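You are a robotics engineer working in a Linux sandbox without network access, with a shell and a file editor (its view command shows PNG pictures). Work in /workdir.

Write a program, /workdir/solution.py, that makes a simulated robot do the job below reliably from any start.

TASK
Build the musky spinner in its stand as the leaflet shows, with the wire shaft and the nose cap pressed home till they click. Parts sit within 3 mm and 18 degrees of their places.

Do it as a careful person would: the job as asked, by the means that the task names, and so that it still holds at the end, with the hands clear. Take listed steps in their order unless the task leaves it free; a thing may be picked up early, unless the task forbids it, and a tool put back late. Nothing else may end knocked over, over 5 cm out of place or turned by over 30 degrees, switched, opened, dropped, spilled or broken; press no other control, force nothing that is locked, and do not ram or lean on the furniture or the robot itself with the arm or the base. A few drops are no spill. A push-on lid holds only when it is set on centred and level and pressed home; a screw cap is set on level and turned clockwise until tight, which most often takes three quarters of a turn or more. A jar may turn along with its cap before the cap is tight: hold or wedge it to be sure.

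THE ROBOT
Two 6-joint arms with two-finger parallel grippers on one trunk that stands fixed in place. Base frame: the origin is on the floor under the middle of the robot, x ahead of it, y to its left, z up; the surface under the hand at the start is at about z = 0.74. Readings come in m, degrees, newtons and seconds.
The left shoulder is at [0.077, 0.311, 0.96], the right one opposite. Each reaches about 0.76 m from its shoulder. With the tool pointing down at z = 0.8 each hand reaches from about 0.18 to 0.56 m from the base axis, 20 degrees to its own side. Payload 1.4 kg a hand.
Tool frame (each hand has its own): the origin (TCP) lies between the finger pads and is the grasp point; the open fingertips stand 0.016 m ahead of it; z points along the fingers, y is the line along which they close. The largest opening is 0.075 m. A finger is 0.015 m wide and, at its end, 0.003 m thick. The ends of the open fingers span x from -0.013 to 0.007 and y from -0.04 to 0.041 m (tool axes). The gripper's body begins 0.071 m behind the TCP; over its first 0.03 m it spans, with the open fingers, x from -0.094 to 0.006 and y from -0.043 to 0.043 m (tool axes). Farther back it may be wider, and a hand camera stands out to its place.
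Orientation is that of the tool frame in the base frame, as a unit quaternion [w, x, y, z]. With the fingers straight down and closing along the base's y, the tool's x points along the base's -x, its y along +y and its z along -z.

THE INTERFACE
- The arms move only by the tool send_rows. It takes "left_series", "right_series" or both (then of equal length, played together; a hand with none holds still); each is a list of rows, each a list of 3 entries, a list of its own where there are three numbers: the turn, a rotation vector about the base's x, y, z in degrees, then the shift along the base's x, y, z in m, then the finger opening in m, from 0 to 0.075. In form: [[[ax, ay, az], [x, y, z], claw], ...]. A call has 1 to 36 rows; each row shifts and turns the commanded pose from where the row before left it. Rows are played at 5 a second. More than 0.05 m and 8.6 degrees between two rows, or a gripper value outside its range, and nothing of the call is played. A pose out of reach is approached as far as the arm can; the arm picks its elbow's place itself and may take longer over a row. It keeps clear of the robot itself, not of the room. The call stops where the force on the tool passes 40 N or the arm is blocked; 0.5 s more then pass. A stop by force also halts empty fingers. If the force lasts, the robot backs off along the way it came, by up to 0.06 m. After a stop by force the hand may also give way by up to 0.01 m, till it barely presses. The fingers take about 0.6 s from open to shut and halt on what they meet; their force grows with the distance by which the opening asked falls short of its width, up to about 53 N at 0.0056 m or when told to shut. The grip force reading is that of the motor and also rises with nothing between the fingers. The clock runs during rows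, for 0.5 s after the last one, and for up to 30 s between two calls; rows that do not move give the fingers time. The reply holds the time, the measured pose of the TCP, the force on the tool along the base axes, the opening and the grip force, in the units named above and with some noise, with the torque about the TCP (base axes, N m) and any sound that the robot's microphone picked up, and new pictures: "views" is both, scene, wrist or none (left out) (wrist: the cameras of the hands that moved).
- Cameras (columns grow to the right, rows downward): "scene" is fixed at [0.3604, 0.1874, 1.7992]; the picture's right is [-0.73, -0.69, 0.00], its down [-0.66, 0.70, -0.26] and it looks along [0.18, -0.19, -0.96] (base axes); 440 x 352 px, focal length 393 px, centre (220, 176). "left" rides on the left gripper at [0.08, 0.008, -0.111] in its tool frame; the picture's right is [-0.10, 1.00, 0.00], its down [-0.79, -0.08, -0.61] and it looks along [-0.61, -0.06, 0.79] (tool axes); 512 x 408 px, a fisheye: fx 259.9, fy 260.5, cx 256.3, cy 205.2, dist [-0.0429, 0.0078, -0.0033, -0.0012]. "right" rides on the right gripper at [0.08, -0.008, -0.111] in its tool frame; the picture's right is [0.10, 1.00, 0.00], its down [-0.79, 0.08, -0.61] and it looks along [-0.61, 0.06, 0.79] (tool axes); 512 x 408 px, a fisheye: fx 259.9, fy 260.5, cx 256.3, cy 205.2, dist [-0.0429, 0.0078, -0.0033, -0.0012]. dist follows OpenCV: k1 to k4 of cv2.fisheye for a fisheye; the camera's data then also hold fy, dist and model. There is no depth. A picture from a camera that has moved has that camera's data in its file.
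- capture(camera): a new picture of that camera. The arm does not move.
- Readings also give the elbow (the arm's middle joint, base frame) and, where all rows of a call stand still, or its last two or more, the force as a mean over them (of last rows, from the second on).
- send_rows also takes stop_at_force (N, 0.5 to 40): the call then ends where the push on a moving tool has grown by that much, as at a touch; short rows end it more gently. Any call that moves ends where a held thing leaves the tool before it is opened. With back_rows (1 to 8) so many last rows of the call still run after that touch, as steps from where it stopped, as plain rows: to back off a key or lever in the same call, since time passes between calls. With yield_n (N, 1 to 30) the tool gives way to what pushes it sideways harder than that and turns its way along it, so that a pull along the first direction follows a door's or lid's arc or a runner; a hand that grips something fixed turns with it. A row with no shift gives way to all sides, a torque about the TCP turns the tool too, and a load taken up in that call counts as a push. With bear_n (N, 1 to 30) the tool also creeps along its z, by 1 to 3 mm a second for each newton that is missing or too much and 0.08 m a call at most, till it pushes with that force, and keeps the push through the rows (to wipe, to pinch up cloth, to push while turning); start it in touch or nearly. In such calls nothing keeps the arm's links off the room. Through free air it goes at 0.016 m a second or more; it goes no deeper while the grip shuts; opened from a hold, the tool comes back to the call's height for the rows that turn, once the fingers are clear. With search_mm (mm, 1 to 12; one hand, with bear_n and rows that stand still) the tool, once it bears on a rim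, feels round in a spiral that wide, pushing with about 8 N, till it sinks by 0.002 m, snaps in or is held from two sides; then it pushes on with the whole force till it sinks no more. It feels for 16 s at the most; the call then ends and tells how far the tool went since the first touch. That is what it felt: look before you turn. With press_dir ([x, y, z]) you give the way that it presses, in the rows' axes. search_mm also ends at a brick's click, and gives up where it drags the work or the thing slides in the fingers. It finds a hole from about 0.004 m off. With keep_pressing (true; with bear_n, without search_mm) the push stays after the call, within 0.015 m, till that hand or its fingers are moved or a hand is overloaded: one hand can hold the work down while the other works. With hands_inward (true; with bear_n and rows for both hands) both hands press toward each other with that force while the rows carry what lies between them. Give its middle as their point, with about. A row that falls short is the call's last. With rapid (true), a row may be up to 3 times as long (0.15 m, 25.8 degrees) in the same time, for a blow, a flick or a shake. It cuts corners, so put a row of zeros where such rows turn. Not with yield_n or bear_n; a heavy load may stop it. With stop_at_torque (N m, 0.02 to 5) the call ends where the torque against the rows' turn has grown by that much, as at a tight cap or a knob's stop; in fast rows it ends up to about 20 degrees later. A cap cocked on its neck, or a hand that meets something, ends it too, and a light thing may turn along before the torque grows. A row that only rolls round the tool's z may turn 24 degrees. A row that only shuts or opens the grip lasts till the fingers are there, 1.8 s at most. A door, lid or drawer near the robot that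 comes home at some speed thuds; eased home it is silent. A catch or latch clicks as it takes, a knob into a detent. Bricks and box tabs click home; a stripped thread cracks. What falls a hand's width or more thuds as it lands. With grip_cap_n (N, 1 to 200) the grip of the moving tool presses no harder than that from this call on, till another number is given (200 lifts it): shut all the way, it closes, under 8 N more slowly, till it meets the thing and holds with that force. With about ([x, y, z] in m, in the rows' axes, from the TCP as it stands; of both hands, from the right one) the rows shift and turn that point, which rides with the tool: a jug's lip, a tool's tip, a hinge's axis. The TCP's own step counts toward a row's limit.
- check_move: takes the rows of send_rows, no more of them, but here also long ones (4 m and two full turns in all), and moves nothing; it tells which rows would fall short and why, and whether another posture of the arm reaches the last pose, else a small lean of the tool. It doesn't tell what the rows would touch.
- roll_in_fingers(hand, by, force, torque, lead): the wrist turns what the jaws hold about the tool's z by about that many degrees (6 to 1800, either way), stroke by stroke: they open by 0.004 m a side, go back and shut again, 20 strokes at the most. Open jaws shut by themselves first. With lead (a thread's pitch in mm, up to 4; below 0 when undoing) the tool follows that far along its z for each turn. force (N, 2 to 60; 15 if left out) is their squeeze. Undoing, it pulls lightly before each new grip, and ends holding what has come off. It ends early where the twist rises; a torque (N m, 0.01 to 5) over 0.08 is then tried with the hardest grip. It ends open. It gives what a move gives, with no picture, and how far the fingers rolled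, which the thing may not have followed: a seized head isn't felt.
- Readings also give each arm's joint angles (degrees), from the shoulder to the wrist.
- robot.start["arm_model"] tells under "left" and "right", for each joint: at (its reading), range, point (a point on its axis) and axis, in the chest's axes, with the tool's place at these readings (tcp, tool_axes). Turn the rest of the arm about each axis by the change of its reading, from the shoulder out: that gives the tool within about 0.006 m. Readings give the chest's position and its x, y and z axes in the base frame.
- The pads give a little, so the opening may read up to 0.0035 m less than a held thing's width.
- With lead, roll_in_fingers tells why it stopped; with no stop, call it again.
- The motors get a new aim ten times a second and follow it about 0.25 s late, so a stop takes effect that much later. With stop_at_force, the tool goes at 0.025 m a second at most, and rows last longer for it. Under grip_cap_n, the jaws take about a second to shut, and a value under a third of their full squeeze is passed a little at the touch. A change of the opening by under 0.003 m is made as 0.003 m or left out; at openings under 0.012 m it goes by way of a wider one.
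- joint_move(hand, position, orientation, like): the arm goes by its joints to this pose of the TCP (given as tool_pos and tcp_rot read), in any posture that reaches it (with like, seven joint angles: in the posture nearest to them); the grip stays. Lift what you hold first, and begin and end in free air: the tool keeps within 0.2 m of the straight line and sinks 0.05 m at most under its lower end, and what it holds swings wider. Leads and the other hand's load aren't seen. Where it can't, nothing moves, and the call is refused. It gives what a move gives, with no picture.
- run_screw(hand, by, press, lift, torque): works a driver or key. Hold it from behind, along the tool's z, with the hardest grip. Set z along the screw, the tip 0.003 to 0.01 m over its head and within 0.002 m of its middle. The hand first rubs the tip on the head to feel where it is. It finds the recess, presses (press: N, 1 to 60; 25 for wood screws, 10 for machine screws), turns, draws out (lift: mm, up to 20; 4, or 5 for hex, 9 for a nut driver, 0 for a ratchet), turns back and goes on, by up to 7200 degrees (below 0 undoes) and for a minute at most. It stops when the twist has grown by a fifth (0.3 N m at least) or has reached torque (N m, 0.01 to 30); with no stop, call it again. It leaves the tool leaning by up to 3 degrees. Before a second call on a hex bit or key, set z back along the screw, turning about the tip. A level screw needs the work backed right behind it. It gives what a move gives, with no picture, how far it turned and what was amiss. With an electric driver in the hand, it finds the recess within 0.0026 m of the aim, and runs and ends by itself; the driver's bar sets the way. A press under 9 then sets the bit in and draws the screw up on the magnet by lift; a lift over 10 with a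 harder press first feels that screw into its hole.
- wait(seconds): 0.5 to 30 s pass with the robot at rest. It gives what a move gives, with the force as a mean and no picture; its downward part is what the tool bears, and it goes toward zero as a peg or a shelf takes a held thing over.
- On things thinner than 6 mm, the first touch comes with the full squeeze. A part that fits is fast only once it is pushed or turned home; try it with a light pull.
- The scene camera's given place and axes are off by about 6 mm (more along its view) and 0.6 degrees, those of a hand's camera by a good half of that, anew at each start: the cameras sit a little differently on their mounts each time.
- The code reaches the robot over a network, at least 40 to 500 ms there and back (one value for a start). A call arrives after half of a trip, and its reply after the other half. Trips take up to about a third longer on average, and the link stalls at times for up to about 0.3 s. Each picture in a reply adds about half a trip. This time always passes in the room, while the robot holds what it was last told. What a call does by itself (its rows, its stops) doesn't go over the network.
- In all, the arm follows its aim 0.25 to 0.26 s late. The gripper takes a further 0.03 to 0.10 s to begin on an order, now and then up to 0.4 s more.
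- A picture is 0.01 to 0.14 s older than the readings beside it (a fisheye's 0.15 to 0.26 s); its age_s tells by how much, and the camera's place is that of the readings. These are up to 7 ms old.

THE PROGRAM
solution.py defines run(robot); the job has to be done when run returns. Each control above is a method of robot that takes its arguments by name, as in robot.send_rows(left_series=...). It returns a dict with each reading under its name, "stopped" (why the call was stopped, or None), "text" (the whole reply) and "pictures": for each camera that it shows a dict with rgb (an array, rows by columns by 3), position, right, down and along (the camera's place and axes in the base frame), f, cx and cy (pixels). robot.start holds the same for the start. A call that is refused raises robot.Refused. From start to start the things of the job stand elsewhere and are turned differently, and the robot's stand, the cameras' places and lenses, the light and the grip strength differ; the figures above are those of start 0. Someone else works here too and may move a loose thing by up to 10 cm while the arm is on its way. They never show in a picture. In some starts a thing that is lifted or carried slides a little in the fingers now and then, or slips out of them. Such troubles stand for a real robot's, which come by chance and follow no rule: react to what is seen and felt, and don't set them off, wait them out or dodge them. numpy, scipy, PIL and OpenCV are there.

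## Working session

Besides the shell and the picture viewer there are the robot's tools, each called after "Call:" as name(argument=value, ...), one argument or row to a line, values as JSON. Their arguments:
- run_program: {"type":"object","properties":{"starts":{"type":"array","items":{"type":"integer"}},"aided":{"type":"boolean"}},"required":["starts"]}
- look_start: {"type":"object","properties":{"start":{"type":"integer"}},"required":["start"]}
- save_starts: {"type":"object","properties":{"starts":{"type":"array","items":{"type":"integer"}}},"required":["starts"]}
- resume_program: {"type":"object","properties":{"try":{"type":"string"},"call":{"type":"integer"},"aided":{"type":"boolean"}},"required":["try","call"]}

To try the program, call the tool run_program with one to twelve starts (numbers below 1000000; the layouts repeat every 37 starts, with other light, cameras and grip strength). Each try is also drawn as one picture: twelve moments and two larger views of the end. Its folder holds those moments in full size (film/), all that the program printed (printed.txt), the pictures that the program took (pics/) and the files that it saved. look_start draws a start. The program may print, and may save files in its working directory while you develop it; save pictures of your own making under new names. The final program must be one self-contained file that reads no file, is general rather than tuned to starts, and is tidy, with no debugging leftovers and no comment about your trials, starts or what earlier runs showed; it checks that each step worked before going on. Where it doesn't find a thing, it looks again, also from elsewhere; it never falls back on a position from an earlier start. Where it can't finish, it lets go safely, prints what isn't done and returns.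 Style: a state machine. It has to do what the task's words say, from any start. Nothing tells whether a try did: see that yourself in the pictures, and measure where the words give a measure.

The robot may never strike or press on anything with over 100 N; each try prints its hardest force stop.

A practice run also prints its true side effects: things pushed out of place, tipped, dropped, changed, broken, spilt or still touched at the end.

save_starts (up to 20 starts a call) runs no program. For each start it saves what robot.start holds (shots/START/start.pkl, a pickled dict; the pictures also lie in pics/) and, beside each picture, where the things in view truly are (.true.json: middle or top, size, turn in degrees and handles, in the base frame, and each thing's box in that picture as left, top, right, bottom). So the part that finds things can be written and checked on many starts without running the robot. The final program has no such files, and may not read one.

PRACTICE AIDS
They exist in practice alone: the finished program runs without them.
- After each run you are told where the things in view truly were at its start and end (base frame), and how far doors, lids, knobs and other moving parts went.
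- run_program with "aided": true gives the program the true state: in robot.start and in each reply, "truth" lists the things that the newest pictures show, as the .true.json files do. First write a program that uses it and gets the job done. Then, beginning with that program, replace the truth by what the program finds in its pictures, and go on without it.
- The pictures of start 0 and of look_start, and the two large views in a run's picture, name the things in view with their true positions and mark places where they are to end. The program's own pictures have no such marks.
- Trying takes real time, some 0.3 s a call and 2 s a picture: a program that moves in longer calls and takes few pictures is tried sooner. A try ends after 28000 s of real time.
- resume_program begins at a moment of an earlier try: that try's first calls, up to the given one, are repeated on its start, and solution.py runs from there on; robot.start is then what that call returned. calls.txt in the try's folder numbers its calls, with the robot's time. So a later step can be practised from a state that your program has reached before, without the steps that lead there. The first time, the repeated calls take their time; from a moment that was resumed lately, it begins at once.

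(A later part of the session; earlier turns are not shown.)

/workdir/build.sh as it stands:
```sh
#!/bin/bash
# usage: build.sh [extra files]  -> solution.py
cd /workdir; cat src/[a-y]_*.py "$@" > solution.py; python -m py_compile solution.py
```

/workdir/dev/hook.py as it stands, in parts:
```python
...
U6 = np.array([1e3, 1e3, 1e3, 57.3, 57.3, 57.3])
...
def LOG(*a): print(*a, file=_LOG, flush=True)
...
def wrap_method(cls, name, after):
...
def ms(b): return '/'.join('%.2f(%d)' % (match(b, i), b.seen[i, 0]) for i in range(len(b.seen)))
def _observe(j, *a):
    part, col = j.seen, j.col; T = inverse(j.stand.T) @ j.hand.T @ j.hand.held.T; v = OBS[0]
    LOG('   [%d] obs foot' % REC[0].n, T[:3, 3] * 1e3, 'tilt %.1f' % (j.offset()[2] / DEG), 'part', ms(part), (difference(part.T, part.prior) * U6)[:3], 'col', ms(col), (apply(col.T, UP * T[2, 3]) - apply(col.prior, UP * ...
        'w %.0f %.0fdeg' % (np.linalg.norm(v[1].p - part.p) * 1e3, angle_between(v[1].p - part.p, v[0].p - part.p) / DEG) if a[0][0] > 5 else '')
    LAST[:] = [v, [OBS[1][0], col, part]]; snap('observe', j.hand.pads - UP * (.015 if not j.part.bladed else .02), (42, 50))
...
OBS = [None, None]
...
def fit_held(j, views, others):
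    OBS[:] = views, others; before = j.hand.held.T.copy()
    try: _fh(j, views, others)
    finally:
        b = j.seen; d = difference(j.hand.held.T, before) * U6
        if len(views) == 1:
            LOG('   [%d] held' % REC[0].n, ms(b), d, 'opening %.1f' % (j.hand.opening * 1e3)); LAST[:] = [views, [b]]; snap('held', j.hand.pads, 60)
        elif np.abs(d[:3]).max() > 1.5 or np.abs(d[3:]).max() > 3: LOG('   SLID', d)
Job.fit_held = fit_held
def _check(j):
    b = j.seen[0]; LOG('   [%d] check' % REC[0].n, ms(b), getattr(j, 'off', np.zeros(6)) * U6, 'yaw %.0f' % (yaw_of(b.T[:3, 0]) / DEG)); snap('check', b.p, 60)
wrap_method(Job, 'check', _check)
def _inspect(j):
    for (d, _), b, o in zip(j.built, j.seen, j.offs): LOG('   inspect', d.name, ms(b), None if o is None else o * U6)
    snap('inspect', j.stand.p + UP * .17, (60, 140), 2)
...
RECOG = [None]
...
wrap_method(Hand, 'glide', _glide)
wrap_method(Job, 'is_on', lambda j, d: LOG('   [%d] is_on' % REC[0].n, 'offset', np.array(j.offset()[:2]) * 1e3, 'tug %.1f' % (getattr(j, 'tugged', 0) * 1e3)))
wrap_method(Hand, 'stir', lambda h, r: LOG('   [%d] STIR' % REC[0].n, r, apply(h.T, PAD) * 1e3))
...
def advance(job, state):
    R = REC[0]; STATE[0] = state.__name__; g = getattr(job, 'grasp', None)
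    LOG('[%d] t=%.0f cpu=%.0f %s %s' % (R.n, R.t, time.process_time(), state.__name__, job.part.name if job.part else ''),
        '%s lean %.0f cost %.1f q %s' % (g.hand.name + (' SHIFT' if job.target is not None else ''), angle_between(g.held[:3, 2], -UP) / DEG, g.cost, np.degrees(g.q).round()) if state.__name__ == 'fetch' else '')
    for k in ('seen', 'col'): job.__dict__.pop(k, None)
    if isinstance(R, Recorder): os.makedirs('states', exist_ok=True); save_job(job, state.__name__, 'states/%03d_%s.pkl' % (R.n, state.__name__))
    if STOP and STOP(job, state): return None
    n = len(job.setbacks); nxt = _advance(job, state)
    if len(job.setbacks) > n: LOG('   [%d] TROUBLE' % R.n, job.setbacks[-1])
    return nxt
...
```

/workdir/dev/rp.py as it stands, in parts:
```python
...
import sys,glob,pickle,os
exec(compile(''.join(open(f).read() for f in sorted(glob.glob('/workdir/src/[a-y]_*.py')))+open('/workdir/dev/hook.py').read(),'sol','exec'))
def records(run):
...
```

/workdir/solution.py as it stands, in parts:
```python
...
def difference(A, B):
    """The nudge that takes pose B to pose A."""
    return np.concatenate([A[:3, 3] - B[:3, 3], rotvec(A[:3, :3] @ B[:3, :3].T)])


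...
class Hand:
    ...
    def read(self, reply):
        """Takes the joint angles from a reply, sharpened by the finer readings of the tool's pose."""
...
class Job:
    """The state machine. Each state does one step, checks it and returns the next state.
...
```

```bash
cd /workdir && cp dev/hook.py dev/hook_035.py && python - <<'EOF'
p='dev/hook.py'; s=open(p).read()
def sub(a,b):
    global s
    assert s.count(a)==1,(a,s.count(a)); s=s.replace(a,b)
sub("    part, col = j.seen, j.col; T =", "    if OBS[0] is None or len(OBS[0]) < 2: return LOG('   [%d] obs: no stand' % REC[0].n)\n    part, col = RECOG[0], OBS[1][1]; T =")
sub("        b = j.seen; d = difference(j.hand.held.T, before) * U6", "        b = RECOG[0]; d = difference(j.hand.held.T, before) * U6")
sub("""def _check(j):
    b = j.seen[0]; LOG('   [%d] check' % REC[0].n, ms(b), getattr(j, 'off', np.zeros(6)) * U6,""", """ONSTAND = [None, None]
_fos = Job.fit_on_stand
def fit_on_stand(j, views, parts):
    r = _fos(j, views, parts); ONSTAND[:] = LAST[1][:-1], r; return r
Job.fit_on_stand = fit_on_stand
def _check(j):
    b, off = ONSTAND[0][0], ONSTAND[1][0]; LOG('   [%d] check' % REC[0].n, ms(b), None if off is None else off * U6,""")
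sub("zip(j.built, j.seen, j.offs)", "zip(j.built, *ONSTAND)")
sub("""'tug %.1f' % (getattr(j, 'tugged', 0) * 1e3)))""", """'tug %.1f' % ((SWAYS[-3] - SWAYS[-2]) @ d * 1e3 if j.part.small and len(SWAYS) > 2 else 0)))
SWAYS = []
wrap_method(Hand, 'sway', lambda h, s: SWAYS.append(h.pads))""")
sub("    for k in ('seen', 'col'): job.__dict__.pop(k, None)\n", "    OBS[0] = None\n")
open(p,'w').write(s)
EOF
./build.sh dev/hook.py; grep -n "RESUME = " solution.py; cat lg.sh
```

```text
2574:RESUME = None; STOP = None; VERBOSE = False
#!/bin/bash
# lg.sh run : compact log
cut -c1-${2:-190} /workdir/runs/$1*/log.txt | sed 's/  */ /g' | grep -v '^ *[~^]*$'
```

Call:
run_program(
  starts=[43,44,45,46,47,50,51,52,55,57,58,59],
)

```text
start 43: the program ran to its end; ended at 1262 s after 569 calls; force stops 0; side effects: none; picture: runs/038_start43/film.png
truly, at the start (base frame, m): wire stand middle [0.423, 0.123, 0.78], turned -115.0 degrees; silicone skirt middle [0.584, 0.404, 0.773], turned 67.0 degrees; bullet weight middle [0.402, 0.265, 0.774], turned -89.0 degrees; glass bead middle [0.394, 0.005, 0.769], turned -89.0 degrees; brass body middle [0.421, 0.336, 0.776], turned -89.0 degrees; glass bead middle [0.395, -0.065, 0.769], turned -89.0 degrees; large twin spoon middle [0.547, -0.111, 0.775], turned -10.0 degrees; glass bead middle [0.464, 0.006, 0.769], turned -89.0 degrees; glass bead middle [0.465, -0.064, 0.769], turned -89.0 degrees; small twin spoon middle [0.535, 0.088, 0.76], turned 51.0 degrees; wire shaft middle [0.582, 0.262, 0.865], turned -89.0 degrees; nose cap middle [0.482, 0.276, 0.776], turned -89.0 degrees; teal t-shirt middle [0.476, 0.564, 0.779], its own corners (two of the hem, then the upper outer ends) [[0.471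, 0.483, 0.746], [0.453, 0.559, 0.745], [0.574, 0.58, 0.745], [0.403, 0.503, 0.747]], the middle of its top edge [0.529, 0.655, 0.746], 17% lying open; shallow basket middle [0.486, 0.555, 0.78], turned 0.0 degrees; folded teal t-shirt middle [0.482, -0.302, 0.792], turned -90.0 degrees; folded teal t-shirt middle [0.486, -0.307, 0.771], turned -89.0 degrees
truly, at the end (base frame, m): wire stand middle [0.411, 0.081, 0.78], turned -116.0 degrees; silicone skirt middle [0.411, 0.081, 0.847], turned 17.0 degrees; bullet weight middle [0.41, 0.081, 0.882], turned -103.0 degrees; glass bead middle [0.411, 0.081, 0.899], turned -62.0 degrees; brass body middle [0.411, 0.081, 0.918], turned -108.0 degrees; glass bead middle [0.411, 0.081, 0.937], turned -40.0 degrees; large twin spoon middle [0.411, 0.081, 0.932], turned -89.0 degrees; glass bead middle [0.411, 0.081, 0.964], turned -79.0 degrees; glass bead middle [0.411, 0.08, 0.976], turned -52.0 degrees; small twin spoon middle [0.411, 0.081, 0.977], turned -89.0 degrees; wire shaft middle [0.411, 0.081, 0.903], turned -110.0 degrees; nose cap middle [0.411, 0.081, 1.015], turned -90.0 degrees; folded teal t-shirt middle [0.482, -0.302, 0.792], turned -90.0 degrees; folded teal t-shirt middle [0.486, -0.307, 0.771], turned -89.0 degrees; folded teal t-shirt middle [0.489, -0.303, 0.75], turned -91.0 degrees; shallow basket middle [0.486, 0.555, 0.78], turned 0.0 degrees
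The spinner is built.

start 44: the program ran to its end; ended at 1296 s after 618 calls; force stops 0; side effects: none; picture: runs/038_start44/film.png
truly, at the start (base frame, m): wire stand middle [0.458, 0.115, 0.78], turned -35.0 degrees; silicone skirt middle [0.597, 0.305, 0.773], turned -64.0 degrees; bullet weight middle [0.452, 0.221, 0.774], turned -91.0 degrees; glass bead middle [0.439, -0.039, 0.769], turned -91.0 degrees; brass body middle [0.473, 0.29, 0.776], turned -91.0 degrees; glass bead middle [0.438, -0.109, 0.769], turned -91.0 degrees; large twin spoon middle [0.54, -0.158, 0.775], turned 14.0 degrees; glass bead middle [0.509, -0.04, 0.769], turned -91.0 degrees; glass bead middle [0.508, -0.11, 0.769], turned -91.0 degrees; small twin spoon middle [0.615, 0.102, 0.76], turned 90.0 degrees; wire shaft middle [0.632, 0.213, 0.865], turned -91.0 degrees; nose cap middle [0.533, 0.23, 0.776], turned -91.0 degrees; folded teal t-shirt middle [0.532, -0.352, 0.792], turned -90.0 degrees; folded teal t-shirt middle [0.537, -0.357, 0.771], turned -89.0 degrees; teal t-shirt middle [0.526, 0.514, 0.779], its own corners (two of the hem, then the upper outer ends) [[0.521, 0.434, 0.746], [0.503, 0.509, 0.745], [0.624, 0.531, 0.745], [0.453, 0.453, 0.747]], the middle of its top edge [0.579, 0.606, 0.746], 17% lying open; folded teal t-shirt middle [0.539, -0.353, 0.75], turned -91.0 degrees
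truly, at the end (base frame, m): wire stand middle [0.426, 0.045, 0.78], turned -42.0 degrees; silicone skirt middle [0.426, 0.045, 0.847], turned -96.0 degrees; bullet weight middle [0.425, 0.045, 0.882], turned -82.0 degrees; glass bead middle [0.426, 0.044, 0.899], turned -69.0 degrees; brass body middle [0.426, 0.045, 0.918], turned -99.0 degrees; glass bead middle [0.426, 0.045, 0.937], turned -50.0 degrees; large twin spoon middle [0.426, 0.044, 0.932], turned -90.0 degrees; glass bead middle [0.426, 0.045, 0.964], turned -72.0 degrees; glass bead middle [0.426, 0.046, 0.976], turned -74.0 degrees; small twin spoon middle [0.426, 0.045, 0.977], turned 89.0 degrees; wire shaft middle [0.426, 0.045, 0.903], turned -103.0 degrees; nose cap middle [0.426, 0.045, 1.015], turned -80.0 degrees; folded teal t-shirt middle [0.532, -0.352, 0.792], turned -90.0 degrees; folded teal t-shirt middle [0.537, -0.357, 0.771], turned -89.0 degrees; folded teal t-shirt middle [0.539, -0.353, 0.75], turned -91.0 degrees; teal t-shirt middle [0.526, 0.514, 0.779], its own corners (two of the hem, then the upper outer ends) [[0.521, 0.434, 0.746], [0.503, 0.509, 0.745], [0.624, 0.531, 0.745], [0.453, 0.453, 0.747]], the middle of its top edge [0.579, 0.606, 0.746], 17% lying open
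The spinner is built.

start 45: the program ran to its end; ended at 1355 s after 588 calls; force stops 0; side effects: none; picture: runs/038_start45/film.png
truly, at the start (base frame, m): wire stand middle [0.579, 0.148, 0.78], turned -7.0 degrees; silicone skirt middle [0.563, 0.366, 0.773], turned -101.0 degrees; bullet weight middle [0.422, 0.254, 0.774], turned -90.0 degrees; glass bead middle [0.41, -0.006, 0.769], turned -90.0 degrees; brass body middle [0.443, 0.324, 0.776], turned -90.0 degrees; glass bead middle [0.41, -0.076, 0.769], turned -90.0 degrees; large twin spoon middle [0.564, -0.105, 0.775], turned -100.0 degrees; glass bead middle [0.48, -0.007, 0.769], turned -90.0 degrees; glass bead middle [0.48, -0.077, 0.769], turned -90.0 degrees; small twin spoon middle [0.476, 0.125, 0.76], turned -21.0 degrees; wire shaft middle [0.602, 0.247, 0.865], turned -90.0 degrees; nose cap middle [0.502, 0.263, 0.776], turned -90.0 degrees; spinner kit board middle [0.511, 0.123, 0.77], turned -90.0 degrees; folded teal t-shirt middle [0.482, -0.302, 0.792], turned -90.0 degrees; folded teal t-shirt middle [0.487, -0.307, 0.771], turned -89.0 degrees; folded teal t-shirt middle [0.489, -0.303, 0.75], turned -91.0 degrees
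truly, at the end (base frame, m): wire stand middle [0.397, 0.075, 0.78], turned 1.0 degrees; silicone skirt middle [0.396, 0.075, 0.847], turned -143.0 degrees; bullet weight middle [0.396, 0.075, 0.882], turned -90.0 degrees; glass bead middle [0.396, 0.076, 0.899], turned -64.0 degrees; brass body middle [0.397, 0.075, 0.918], turned -157.0 degrees; glass bead middle [0.396, 0.075, 0.937], turned -41.0 degrees; large twin spoon middle [0.396, 0.075, 0.932], turned 90.0 degrees; glass bead middle [0.396, 0.075, 0.964], turned -66.0 degrees; glass bead middle [0.397, 0.075, 0.976], turned -64.0 degrees; small twin spoon middle [0.396, 0.076, 0.977], turned -90.0 degrees; wire shaft middle [0.397, 0.075, 0.903], turned -121.0 degrees; nose cap middle [0.396, 0.075, 1.015], turned -82.0 degrees; folded teal t-shirt middle [0.482, -0.302, 0.792], turned -90.0 degrees; folded teal t-shirt middle [0.487, -0.307, 0.771], turned -89.0 degrees; folded teal t-shirt middle [0.489, -0.303, 0.75], turned -91.0 degrees; teal t-shirt middle [0.476, 0.564, 0.779], its own corners (two of the hem, then the upper outer ends) [[0.471, 0.483, 0.746], [0.453, 0.559, 0.745], [0.574, 0.581, 0.745], [0.403, 0.503, 0.747]], the middle of its top edge [0.529, 0.656, 0.746], 17% lying open
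The spinner is built.

start 46: the program ran to its end; ended at 1125 s after 529 calls; force stops 0; side effects: none; picture: runs/038_start46/film.png
truly, at the start (base frame, m): wire stand middle [0.408, 0.108, 0.78], turned -15.0 degrees; silicone skirt middle [0.305, 0.288, 0.773], turned 53.0 degrees; bullet weight middle [0.353, 0.248, 0.774], turned -88.0 degrees; glass bead middle [0.351, -0.012, 0.769], turned -88.0 degrees; brass body middle [0.371, 0.319, 0.776], turned -88.0 degrees; glass bead middle [0.353, -0.082, 0.769], turned -88.0 degrees; large twin spoon middle [0.523, -0.046, 0.763], turned 94.0 degrees; glass bead middle [0.421, -0.01, 0.769], turned -88.0 degrees; glass bead middle [0.423, -0.08, 0.769], turned -88.0 degrees; small twin spoon middle [0.57, 0.085, 0.76], turned 18.0 degrees; wire shaft middle [0.533, 0.249, 0.865], turned -88.0 degrees; nose cap middle [0.433, 0.261, 0.776], turned -88.0 degrees; spinner kit board middle [0.447, 0.121, 0.77], turned -88.0 degrees; folded teal t-shirt middle [0.432, -0.302, 0.792], turned -90.0 degrees; folded teal t-shirt middle [0.436, -0.307, 0.771], turned -89.0 degrees; folded teal t-shirt middle [0.439, -0.303, 0.75], turned -91.0 degrees
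truly, at the end (base frame, m): wire stand middle [0.39, 0.062, 0.78], turned -17.0 degrees; silicone skirt middle [0.39, 0.062, 0.847], turned 31.0 degrees; bullet weight middle [0.389, 0.062, 0.882], turned -105.0 degrees; glass bead middle [0.389, 0.061, 0.899], turned -77.0 degrees; brass body middle [0.389, 0.062, 0.918], turned -174.0 degrees; glass bead middle [0.389, 0.062, 0.937], turned -61.0 degrees; large twin spoon middle [0.39, 0.062, 0.932], turned -89.0 degrees; glass bead middle [0.39, 0.062, 0.964], turned -89.0 degrees; glass bead middle [0.39, 0.062, 0.976], turned -48.0 degrees; small twin spoon middle [0.39, 0.062, 0.977], turned -89.0 degrees; wire shaft middle [0.39, 0.062, 0.903], turned -121.0 degrees; nose cap middle [0.39, 0.062, 1.015], turned -89.0 degrees; folded teal t-shirt middle [0.432, -0.302, 0.792], turned -90.0 degrees; folded teal t-shirt middle [0.436, -0.307, 0.771], turned -89.0 degrees; folded teal t-shirt middle [0.439, -0.303, 0.75], turned -91.0 degrees; shallow basket middle [0.436, 0.555, 0.78], turned 0.0 degrees
The spinner is built.

start 47: the program ran to its end; ended at 1273 s after 575 calls; force stops 0; side effects: none; picture: runs/038_start47/film.png
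truly, at the start (base frame, m): wire stand middle [0.426, 0.108, 0.78], turned -116.0 degrees; silicone skirt middle [0.316, 0.216, 0.773], turned -164.0 degrees; bullet weight middle [0.361, 0.221, 0.774], turned -89.0 degrees; glass bead middle [0.354, -0.04, 0.769], turned -89.0 degrees; brass body middle [0.38, 0.291, 0.776], turned -89.0 degrees; glass bead middle [0.355, -0.11, 0.769], turned -89.0 degrees; large twin spoon middle [0.485, -0.13, 0.775], turned -75.0 degrees; glass bead middle [0.424, -0.039, 0.769], turned -69.0 degrees; glass bead middle [0.425, -0.109, 0.769], turned -89.0 degrees; small twin spoon middle [0.432, -0.021, 0.76], turned 96.0 degrees; wire shaft middle [0.541, 0.218, 0.865], turned -89.0 degrees; nose cap middle [0.441, 0.232, 0.776], turned -89.0 degrees; teal t-shirt middle [0.426, 0.514, 0.779], its own corners (two of the hem, then the upper outer ends) [[0.421, 0.433, 0.746], [0.403, 0.509, 0.745], [0.524, 0.53, 0.745], [0.353, 0.453, 0.747]], the middle of its top edge [0.479, 0.605, 0.746], 17% lying open; shallow basket middle [0.436, 0.505, 0.78], turned 0.0 degrees; folded teal t-shirt middle [0.432, -0.352, 0.792], turned -90.0 degrees; folded teal t-shirt middle [0.436, -0.357, 0.771], turned -89.0 degrees
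truly, at the end (base frame, m): wire stand middle [0.394, 0.062, 0.78], turned -116.0 degrees; silicone skirt middle [0.393, 0.062, 0.847], turned 172.0 degrees; bullet weight middle [0.394, 0.062, 0.882], turned -90.0 degrees; glass bead middle [0.395, 0.062, 0.899], turned -66.0 degrees; brass body middle [0.394, 0.062, 0.918], turned -179.0 degrees; glass bead middle [0.395, 0.062, 0.937], turned -66.0 degrees; large twin spoon middle [0.394, 0.061, 0.932], turned -89.0 degrees; glass bead middle [0.394, 0.062, 0.964], turned -26.0 degrees; glass bead middle [0.394, 0.061, 0.976], turned -37.0 degrees; small twin spoon middle [0.394, 0.062, 0.977], turned -88.0 degrees; wire shaft middle [0.394, 0.062, 0.903], turned -121.0 degrees; nose cap middle [0.394, 0.062, 1.015], turned -95.0 degrees; folded teal t-shirt middle [0.432, -0.352, 0.792], turned -90.0 degrees; folded teal t-shirt middle [0.436, -0.357, 0.771], turned -89.0 degrees; folded teal t-shirt middle [0.439, -0.353, 0.75], turned -91.0 degrees; teal t-shirt middle [0.426, 0.514, 0.779], its own corners (two of the hem, then the upper outer ends) [[0.421, 0.433, 0.746], [0.403, 0.509, 0.745], [0.524, 0.53, 0.745], [0.353, 0.453, 0.747]], the middle of its top edge [0.479, 0.605, 0.746], 17% lying open
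The spinner is built.

start 50: the program ran to its end; ended at 1239 s after 578 calls; force stops 0; side effects: none; picture: runs/038_start50/film.png
truly, at the start (base frame, m): wire stand middle [0.438, 0.102, 0.78], turned -2.0 degrees; silicone skirt middle [0.367, 0.343, 0.773], turned -76.0 degrees; bullet weight middle [0.397, 0.259, 0.774], turned -89.0 degrees; glass bead middle [0.392, -0.001, 0.769], turned -89.0 degrees; brass body middle [0.416, 0.329, 0.776], turned -89.0 degrees; glass bead middle [0.394, -0.071, 0.769], turned -89.0 degrees; large twin spoon middle [0.612, -0.083, 0.775], turned 105.0 degrees; glass bead middle [0.462, 0.0, 0.769], turned -89.0 degrees; glass bead middle [0.464, -0.07, 0.769], turned -89.0 degrees; small twin spoon middle [0.568, 0.154, 0.76], turned -85.0 degrees; wire shaft middle [0.577, 0.257, 0.865], turned -89.0 degrees; nose cap middle [0.477, 0.271, 0.776], turned -89.0 degrees; spinner kit board middle [0.49, 0.131, 0.77], turned -89.0 degrees; folded teal t-shirt middle [0.482, -0.302, 0.792], turned -90.0 degrees; folded teal t-shirt middle [0.486, -0.307, 0.771], turned -89.0 degrees; folded teal t-shirt middle [0.489, -0.303, 0.75], turned -91.0 degrees
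truly, at the end (base frame, m): wire stand middle [0.408, 0.073, 0.78], turned -2.0 degrees; silicone skirt middle [0.407, 0.074, 0.847], turned 176.0 degrees; bullet weight middle [0.407, 0.073, 0.882], turned -108.0 degrees; glass bead middle [0.407, 0.074, 0.899], turned -61.0 degrees; brass body middle [0.408, 0.073, 0.918], turned -98.0 degrees; glass bead middle [0.408, 0.073, 0.937], turned -63.0 degrees; large twin spoon middle [0.408, 0.073, 0.932], turned 92.0 degrees; glass bead middle [0.408, 0.073, 0.964], turned -89.0 degrees; glass bead middle [0.408, 0.073, 0.976], turned -65.0 degrees; small twin spoon middle [0.408, 0.073, 0.977], turned 94.0 degrees; wire shaft middle [0.408, 0.073, 0.903], turned -122.0 degrees; nose cap middle [0.408, 0.073, 1.015], turned -79.0 degrees; folded teal t-shirt middle [0.482, -0.302, 0.792], turned -90.0 degrees; folded teal t-shirt middle [0.486, -0.307, 0.771], turned -89.0 degrees; folded teal t-shirt middle [0.489, -0.303, 0.75], turned -91.0 degrees; teal t-shirt middle [0.476, 0.564, 0.779], its own corners (two of the hem, then the upper outer ends) [[0.471, 0.483, 0.746], [0.453, 0.559, 0.745], [0.574, 0.58, 0.745], [0.403, 0.503, 0.747]], the middle of its top edge [0.529, 0.655, 0.746], 17% lying open
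The spinner is built.

start 51: the program ran to its end; ended at 1267 s after 565 calls; force stops 0; side effects: none; picture: runs/038_start51/film.png
truly, at the start (base frame, m): wire stand middle [0.455, 0.151, 0.78], turned -87.0 degrees; silicone skirt middle [0.634, 0.351, 0.773], turned 43.0 degrees; bullet weight middle [0.398, 0.257, 0.774], turned -88.0 degrees; glass bead middle [0.4, -0.003, 0.769], turned -88.0 degrees; brass body middle [0.415, 0.328, 0.776], turned -88.0 degrees; glass bead middle [0.403, -0.073, 0.769], turned -88.0 degrees; large twin spoon middle [0.564, -0.121, 0.775], turned 16.0 degrees; glass bead middle [0.47, 0.0, 0.769], turned -88.0 degrees; glass bead middle [0.473, -0.07, 0.769], turned -88.0 degrees; small twin spoon middle [0.506, 0.038, 0.76], turned -114.0 degrees; wire shaft middle [0.579, 0.26, 0.865], turned -88.0 degrees; nose cap middle [0.478, 0.27, 0.776], turned -88.0 degrees; teal t-shirt middle [0.476, 0.564, 0.779], its own corners (two of the hem, then the upper outer ends) [[0.471, 0.483, 0.746], [0.453, 0.559, 0.745], [0.574, 0.58, 0.745], [0.403, 0.503, 0.747]], the middle of its top edge [0.529, 0.655, 0.746], 17% lying open; folded teal t-shirt middle [0.482, -0.302, 0.792], turned -90.0 degrees; shallow basket middle [0.486, 0.555, 0.78], turned 0.0 degrees; folded teal t-shirt middle [0.486, -0.307, 0.771], turned -89.0 degrees
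truly, at the end (base frame, m): wire stand middle [0.399, 0.079, 0.78], turned -85.0 degrees; silicone skirt middle [0.399, 0.079, 0.847], turned 3.0 degrees; bullet weight middle [0.399, 0.079, 0.882], turned -88.0 degrees; glass bead middle [0.399, 0.079, 0.899], turned -49.0 degrees; brass body middle [0.399, 0.079, 0.918], turned -167.0 degrees; glass bead middle [0.399, 0.079, 0.937], turned -38.0 degrees; large twin spoon middle [0.399, 0.079, 0.932], turned -87.0 degrees; glass bead middle [0.399, 0.079, 0.964], turned -66.0 degrees; glass bead middle [0.399, 0.079, 0.976], turned -49.0 degrees; small twin spoon middle [0.399, 0.079, 0.977], turned 92.0 degrees; wire shaft middle [0.399, 0.079, 0.903], turned -119.0 degrees; nose cap middle [0.399, 0.079, 1.015], turned -88.0 degrees; folded teal t-shirt middle [0.482, -0.302, 0.792], turned -90.0 degrees; folded teal t-shirt middle [0.486, -0.307, 0.771], turned -89.0 degrees; folded teal t-shirt middle [0.489, -0.303, 0.75], turned -91.0 degrees; teal t-shirt middle [0.476, 0.564, 0.779], its own corners (two of the hem, then the upper outer ends) [[0.471, 0.483, 0.746], [0.453, 0.559, 0.745], [0.574, 0.58, 0.745], [0.403, 0.503, 0.747]], the middle of its top edge [0.529, 0.655, 0.746], 17% lying open
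The spinner is built.

start 52: the program ran to its end; ended at 1233 s after 587 calls; force stops 0; side effects: none; picture: runs/038_start52/film.png
truly, at the start (base frame, m): wire stand middle [0.547, 0.132, 0.78], turned 135.0 degrees; silicone skirt middle [0.463, 0.385, 0.773], turned -71.0 degrees; bullet weight middle [0.392, 0.275, 0.774], turned -91.0 degrees; glass bead middle [0.377, 0.015, 0.769], turned -91.0 degrees; brass body middle [0.414, 0.345, 0.776], turned -91.0 degrees; glass bead middle [0.376, -0.055, 0.769], turned -91.0 degrees; large twin spoon middle [0.549, -0.115, 0.775], turned -154.0 degrees; glass bead middle [0.447, 0.014, 0.769], turned -91.0 degrees; glass bead middle [0.446, -0.056, 0.769], turned -91.0 degrees; small twin spoon middle [0.539, 0.028, 0.76], turned -46.0 degrees; wire shaft middle [0.572, 0.267, 0.865], turned -91.0 degrees; nose cap middle [0.473, 0.284, 0.776], turned -91.0 degrees; spinner kit board middle [0.48, 0.143, 0.77], turned -91.0 degrees; folded teal t-shirt middle [0.482, -0.302, 0.792], turned -90.0 degrees; folded teal t-shirt middle [0.487, -0.307, 0.771], turned -89.0 degrees; folded teal t-shirt middle [0.489, -0.303, 0.75], turned -91.0 degrees
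truly, at the end (base frame, m): wire stand middle [0.399, 0.089, 0.78], turned 137.0 degrees; silicone skirt middle [0.399, 0.089, 0.847], turned -100.0 degrees; bullet weight middle [0.399, 0.089, 0.882], turned -110.0 degrees; glass bead middle [0.399, 0.089, 0.899], turned -78.0 degrees; brass body middle [0.399, 0.089, 0.918], turned -177.0 degrees; glass bead middle [0.399, 0.089, 0.937], turned -55.0 degrees; large twin spoon middle [0.4, 0.089, 0.932], turned 90.0 degrees; glass bead middle [0.399, 0.089, 0.964], turned -92.0 degrees; glass bead middle [0.399, 0.088, 0.976], turned -63.0 degrees; small twin spoon middle [0.4, 0.089, 0.977], turned -89.0 degrees; wire shaft middle [0.399, 0.089, 0.903], turned -150.0 degrees; nose cap middle [0.399, 0.089, 1.015], turned -82.0 degrees; folded teal t-shirt middle [0.482, -0.302, 0.792], turned -90.0 degrees; folded teal t-shirt middle [0.487, -0.307, 0.771], turned -89.0 degrees; folded teal t-shirt middle [0.489, -0.303, 0.75], turned -91.0 degrees; teal t-shirt middle [0.476, 0.564, 0.779], its own corners (two of the hem, then the upper outer ends) [[0.471, 0.483, 0.746], [0.453, 0.559, 0.745], [0.574, 0.581, 0.745], [0.403, 0.503, 0.747]], the middle of its top edge [0.529, 0.656, 0.746], 17% lying open
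The spinner is built.

start 55: the program ran to its end; ended at 1273 s after 568 calls; force stops 0; side effects: none; picture: runs/038_start55/film.png
truly, at the start (base frame, m): wire stand middle [0.309, 0.111, 0.78], turned 12.0 degrees; silicone skirt middle [0.382, 0.403, 0.773], turned -108.0 degrees; bullet weight middle [0.315, 0.271, 0.774], turned -91.0 degrees; glass bead middle [0.3, 0.011, 0.769], turned -91.0 degrees; brass body middle [0.337, 0.341, 0.776], turned -91.0 degrees; glass bead middle [0.299, -0.059, 0.769], turned -91.0 degrees; large twin spoon middle [0.522, -0.075, 0.775], turned 45.0 degrees; glass bead middle [0.37, 0.01, 0.769], turned -91.0 degrees; glass bead middle [0.369, -0.06, 0.769], turned -91.0 degrees; small twin spoon middle [0.43, 0.158, 0.76], turned -91.0 degrees; wire shaft middle [0.495, 0.263, 0.865], turned -91.0 degrees; nose cap middle [0.395, 0.28, 0.776], turned -91.0 degrees; spinner kit board middle [0.403, 0.139, 0.77], turned -91.0 degrees; folded teal t-shirt middle [0.382, -0.302, 0.792], turned -90.0 degrees; folded teal t-shirt middle [0.386, -0.307, 0.771], turned -89.0 degrees; folded teal t-shirt middle [0.389, -0.303, 0.75], turned -91.0 degrees
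truly, at the end (base frame, m): wire stand middle [0.368, 0.094, 0.78], turned 12.0 degrees; silicone skirt middle [0.368, 0.094, 0.847], turned 141.0 degrees; bullet weight middle [0.368, 0.094, 0.882], turned -109.0 degrees; large twin spoon middle [0.368, 0.094, 0.932], turned -90.0 degrees; small twin spoon middle [0.368, 0.094, 0.977], turned 91.0 degrees; wire shaft middle [0.368, 0.094, 0.903], turned 160.0 degrees; nose cap middle [0.368, 0.094, 1.015], turned -91.0 degrees; folded teal t-shirt middle [0.382, -0.302, 0.792], turned -90.0 degrees; folded teal t-shirt middle [0.386, -0.307, 0.771], turned -89.0 degrees; folded teal t-shirt middle [0.389, -0.303, 0.75], turned -91.0 degrees; teal t-shirt middle [0.376, 0.564, 0.779], its own corners (two of the hem, then the upper outer ends) [[0.371, 0.483, 0.746], [0.353, 0.559, 0.745], [0.474, 0.58, 0.745], [0.303, 0.503, 0.747]], the middle of its top edge [0.429, 0.655, 0.746], 17% lying open; shallow basket middle [0.386, 0.555, 0.78], turned 0.0 degrees; spinner kit board middle [0.402, 0.139, 0.77], turned -91.0 degrees; spinner leaflet middle [0.704, 0.174, 0.873], turned -88.0 degrees
fetch: stopped in row 9 (left hand): the held thing left the tool; the commanded pose is now the measured one
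The spinner is built.

start 57: the program ran to its end; ended at 1290 s after 639 calls; force stops 0; side effects: none; picture: runs/038_start57/film.png
truly, at the start (base frame, m): wire stand middle [0.41, 0.168, 0.78], turned -31.0 degrees; silicone skirt middle [0.336, 0.346, 0.773], turned -105.0 degrees; bullet weight middle [0.404, 0.272, 0.774], turned -89.0 degrees; glass bead middle [0.397, 0.012, 0.769], turned -89.0 degrees; brass body middle [0.423, 0.342, 0.776], turned -89.0 degrees; glass bead middle [0.398, -0.058, 0.769], turned -89.0 degrees; large twin spoon middle [0.625, -0.086, 0.775], turned -16.0 degrees; glass bead middle [0.467, 0.012, 0.769], turned -89.0 degrees; glass bead middle [0.468, -0.058, 0.769], turned -89.0 degrees; small twin spoon middle [0.515, 0.076, 0.76], turned -121.0 degrees; wire shaft middle [0.584, 0.269, 0.865], turned -89.0 degrees; nose cap middle [0.484, 0.283, 0.776], turned -89.0 degrees; spinner kit board middle [0.496, 0.143, 0.77], turned -89.0 degrees; folded teal t-shirt middle [0.482, -0.302, 0.792], turned -90.0 degrees; folded teal t-shirt middle [0.487, -0.307, 0.771], turned -89.0 degrees; folded teal t-shirt middle [0.489, -0.303, 0.75], turned -91.0 degrees
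truly, at the end (base frame, m): wire stand middle [0.382, 0.097, 0.78], turned -26.0 degrees; silicone skirt middle [0.381, 0.097, 0.847], turned -100.0 degrees; bullet weight middle [0.382, 0.097, 0.882], turned -81.0 degrees; glass bead middle [0.382, 0.097, 0.899], turned -65.0 degrees; brass body middle [0.382, 0.097, 0.918], turned -155.0 degrees; glass bead middle [0.381, 0.097, 0.937], turned -50.0 degrees; large twin spoon middle [0.382, 0.097, 0.932], turned 91.0 degrees; glass bead middle [0.381, 0.097, 0.964], turned -78.0 degrees; glass bead middle [0.382, 0.098, 0.976], turned -64.0 degrees; small twin spoon middle [0.382, 0.097, 0.977], turned 90.0 degrees; wire shaft middle [0.382, 0.097, 0.903], turned -121.0 degrees; nose cap middle [0.382, 0.097, 1.015], turned -83.0 degrees; folded teal t-shirt middle [0.482, -0.302, 0.792], turned -90.0 degrees; folded teal t-shirt middle [0.487, -0.307, 0.771], turned -89.0 degrees; folded teal t-shirt middle [0.489, -0.303, 0.75], turned -91.0 degrees; teal t-shirt middle [0.476, 0.564, 0.779], its own corners (two of the hem, then the upper outer ends) [[0.471, 0.483, 0.746], [0.453, 0.559, 0.745], [0.574, 0.581, 0.745], [0.403, 0.503, 0.747]], the middle of its top edge [0.529, 0.656, 0.746], 17% lying open
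fetch: the left arm cannot reach
The spinner is built.

start 58: the program ran to its end; ended at 1152 s after 559 calls; force stops 0; side effects: none; picture: runs/038_start58/film.png
truly, at the start (base frame, m): wire stand middle [0.504, 0.089, 0.78], turned 98.0 degrees; silicone skirt middle [0.602, 0.379, 0.773], turned 17.0 degrees; bullet weight middle [0.406, 0.255, 0.774], turned -90.0 degrees; glass bead middle [0.396, -0.005, 0.769], turned -90.0 degrees; brass body middle [0.426, 0.325, 0.776], turned -90.0 degrees; glass bead middle [0.396, -0.075, 0.769], turned -90.0 degrees; large twin spoon middle [0.664, -0.13, 0.77], turned 116.0 degrees; glass bead middle [0.466, -0.005, 0.769], turned -90.0 degrees; glass bead middle [0.466, -0.075, 0.769], turned -90.0 degrees; small twin spoon middle [0.47, 0.199, 0.76], turned -85.0 degrees; wire shaft middle [0.586, 0.25, 0.865], turned -90.0 degrees; nose cap middle [0.486, 0.265, 0.776], turned -90.0 degrees; teal t-shirt middle [0.476, 0.564, 0.779], its own corners (two of the hem, then the upper outer ends) [[0.471, 0.483, 0.746], [0.453, 0.559, 0.745], [0.574, 0.581, 0.745], [0.403, 0.503, 0.747]], the middle of its top edge [0.529, 0.656, 0.746], 17% lying open; shallow basket middle [0.486, 0.555, 0.78], turned 0.0 degrees; folded teal t-shirt middle [0.482, -0.302, 0.792], turned -90.0 degrees; folded teal t-shirt middle [0.487, -0.307, 0.771], turned -89.0 degrees
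truly, at the end (base frame, m): wire stand middle [0.389, 0.078, 0.78], turned 92.0 degrees; silicone skirt middle [0.388, 0.079, 0.847], turned -32.0 degrees; bullet weight middle [0.389, 0.078, 0.882], turned -111.0 degrees; glass bead middle [0.389, 0.078, 0.899], turned -66.0 degrees; brass body middle [0.388, 0.078, 0.918], turned -99.0 degrees; glass bead middle [0.388, 0.078, 0.937], turned -38.0 degrees; large twin spoon middle [0.388, 0.078, 0.932], turned -90.0 degrees; glass bead middle [0.388, 0.079, 0.964], turned -63.0 degrees; glass bead middle [0.389, 0.079, 0.976], turned -63.0 degrees; small twin spoon middle [0.389, 0.078, 0.977], turned -87.0 degrees; wire shaft middle [0.389, 0.078, 0.903], turned -111.0 degrees; nose cap middle [0.389, 0.078, 1.015], turned -85.0 degrees; folded teal t-shirt middle [0.482, -0.302, 0.792], turned -90.0 degrees; folded teal t-shirt middle [0.487, -0.307, 0.771], turned -89.0 degrees; folded teal t-shirt middle [0.489, -0.303, 0.75], turned -91.0 degrees; teal t-shirt middle [0.476, 0.564, 0.779], its own corners (two of the hem, then the upper outer ends) [[0.471, 0.483, 0.746], [0.453, 0.559, 0.745], [0.574, 0.581, 0.745], [0.403, 0.503, 0.747]], the middle of its top edge [0.529, 0.656, 0.746], 17% lying open
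The spinner is built.

start 59: the program ran to its end; ended at 1423 s after 591 calls; force stops 0; side effects: none; picture: runs/038_start59/film.png
truly, at the start (base frame, m): wire stand middle [0.511, 0.163, 0.78], turned -169.0 degrees; silicone skirt middle [0.331, 0.403, 0.773], turned -78.0 degrees; bullet weight middle [0.308, 0.267, 0.774], turned -89.0 degrees; glass bead middle [0.304, 0.007, 0.769], turned -89.0 degrees; brass body middle [0.326, 0.338, 0.776], turned -89.0 degrees; glass bead middle [0.305, -0.063, 0.769], turned -89.0 degrees; large twin spoon middle [0.236, 0.176, 0.759], turned -162.0 degrees; glass bead middle [0.374, 0.009, 0.769], turned -89.0 degrees; glass bead middle [0.375, -0.061, 0.769], turned -89.0 degrees; small twin spoon middle [0.423, 0.168, 0.76], turned -129.0 degrees; wire shaft middle [0.488, 0.266, 0.865], turned -89.0 degrees; nose cap middle [0.387, 0.279, 0.776], turned -89.0 degrees; spinner kit board middle [0.401, 0.139, 0.77], turned -89.0 degrees; folded teal t-shirt middle [0.382, -0.302, 0.792], turned -90.0 degrees; folded teal t-shirt middle [0.387, -0.307, 0.771], turned -89.0 degrees; folded teal t-shirt middle [0.389, -0.303, 0.75], turned -91.0 degrees
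truly, at the end (base frame, m): wire stand middle [0.392, 0.084, 0.78], turned -176.0 degrees; silicone skirt middle [0.392, 0.083, 0.847], turned 168.0 degrees; bullet weight middle [0.392, 0.084, 0.882], turned -107.0 degrees; glass bead middle [0.392, 0.084, 0.899], turned -28.0 degrees; large twin spoon middle [0.392, 0.083, 0.932], turned 92.0 degrees; small twin spoon middle [0.392, 0.084, 0.977], turned -89.0 degrees; wire shaft middle [0.392, 0.084, 0.903], turned 162.0 degrees; nose cap middle [0.392, 0.084, 1.015], turned -79.0 degrees; folded teal t-shirt middle [0.382, -0.302, 0.792], turned -90.0 degrees; folded teal t-shirt middle [0.387, -0.307, 0.771], turned -89.0 degrees; folded teal t-shirt middle [0.389, -0.303, 0.75], turned -91.0 degrees; teal t-shirt middle [0.376, 0.564, 0.779], its own corners (two of the hem, then the upper outer ends) [[0.371, 0.483, 0.746], [0.353, 0.559, 0.745], [0.474, 0.581, 0.745], [0.303, 0.503, 0.747]], the middle of its top edge [0.429, 0.656, 0.746], 17% lying open; shallow basket middle [0.386, 0.555, 0.78], turned 0.0 degrees; spinner kit board middle [0.401, 0.139, 0.77], turned -89.0 degrees; spinner leaflet middle [0.727, 0.151, 0.873], turned -98.0 degrees
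fetch: stopped in row 6 (left hand): the held thing left the tool; the commanded pose is now the measured one
recover: the left arm cannot reach
set_down: stopped in row 23 (left hand): the held thing left the tool; the commanded pose is now the measured one
The spinner is built.
```

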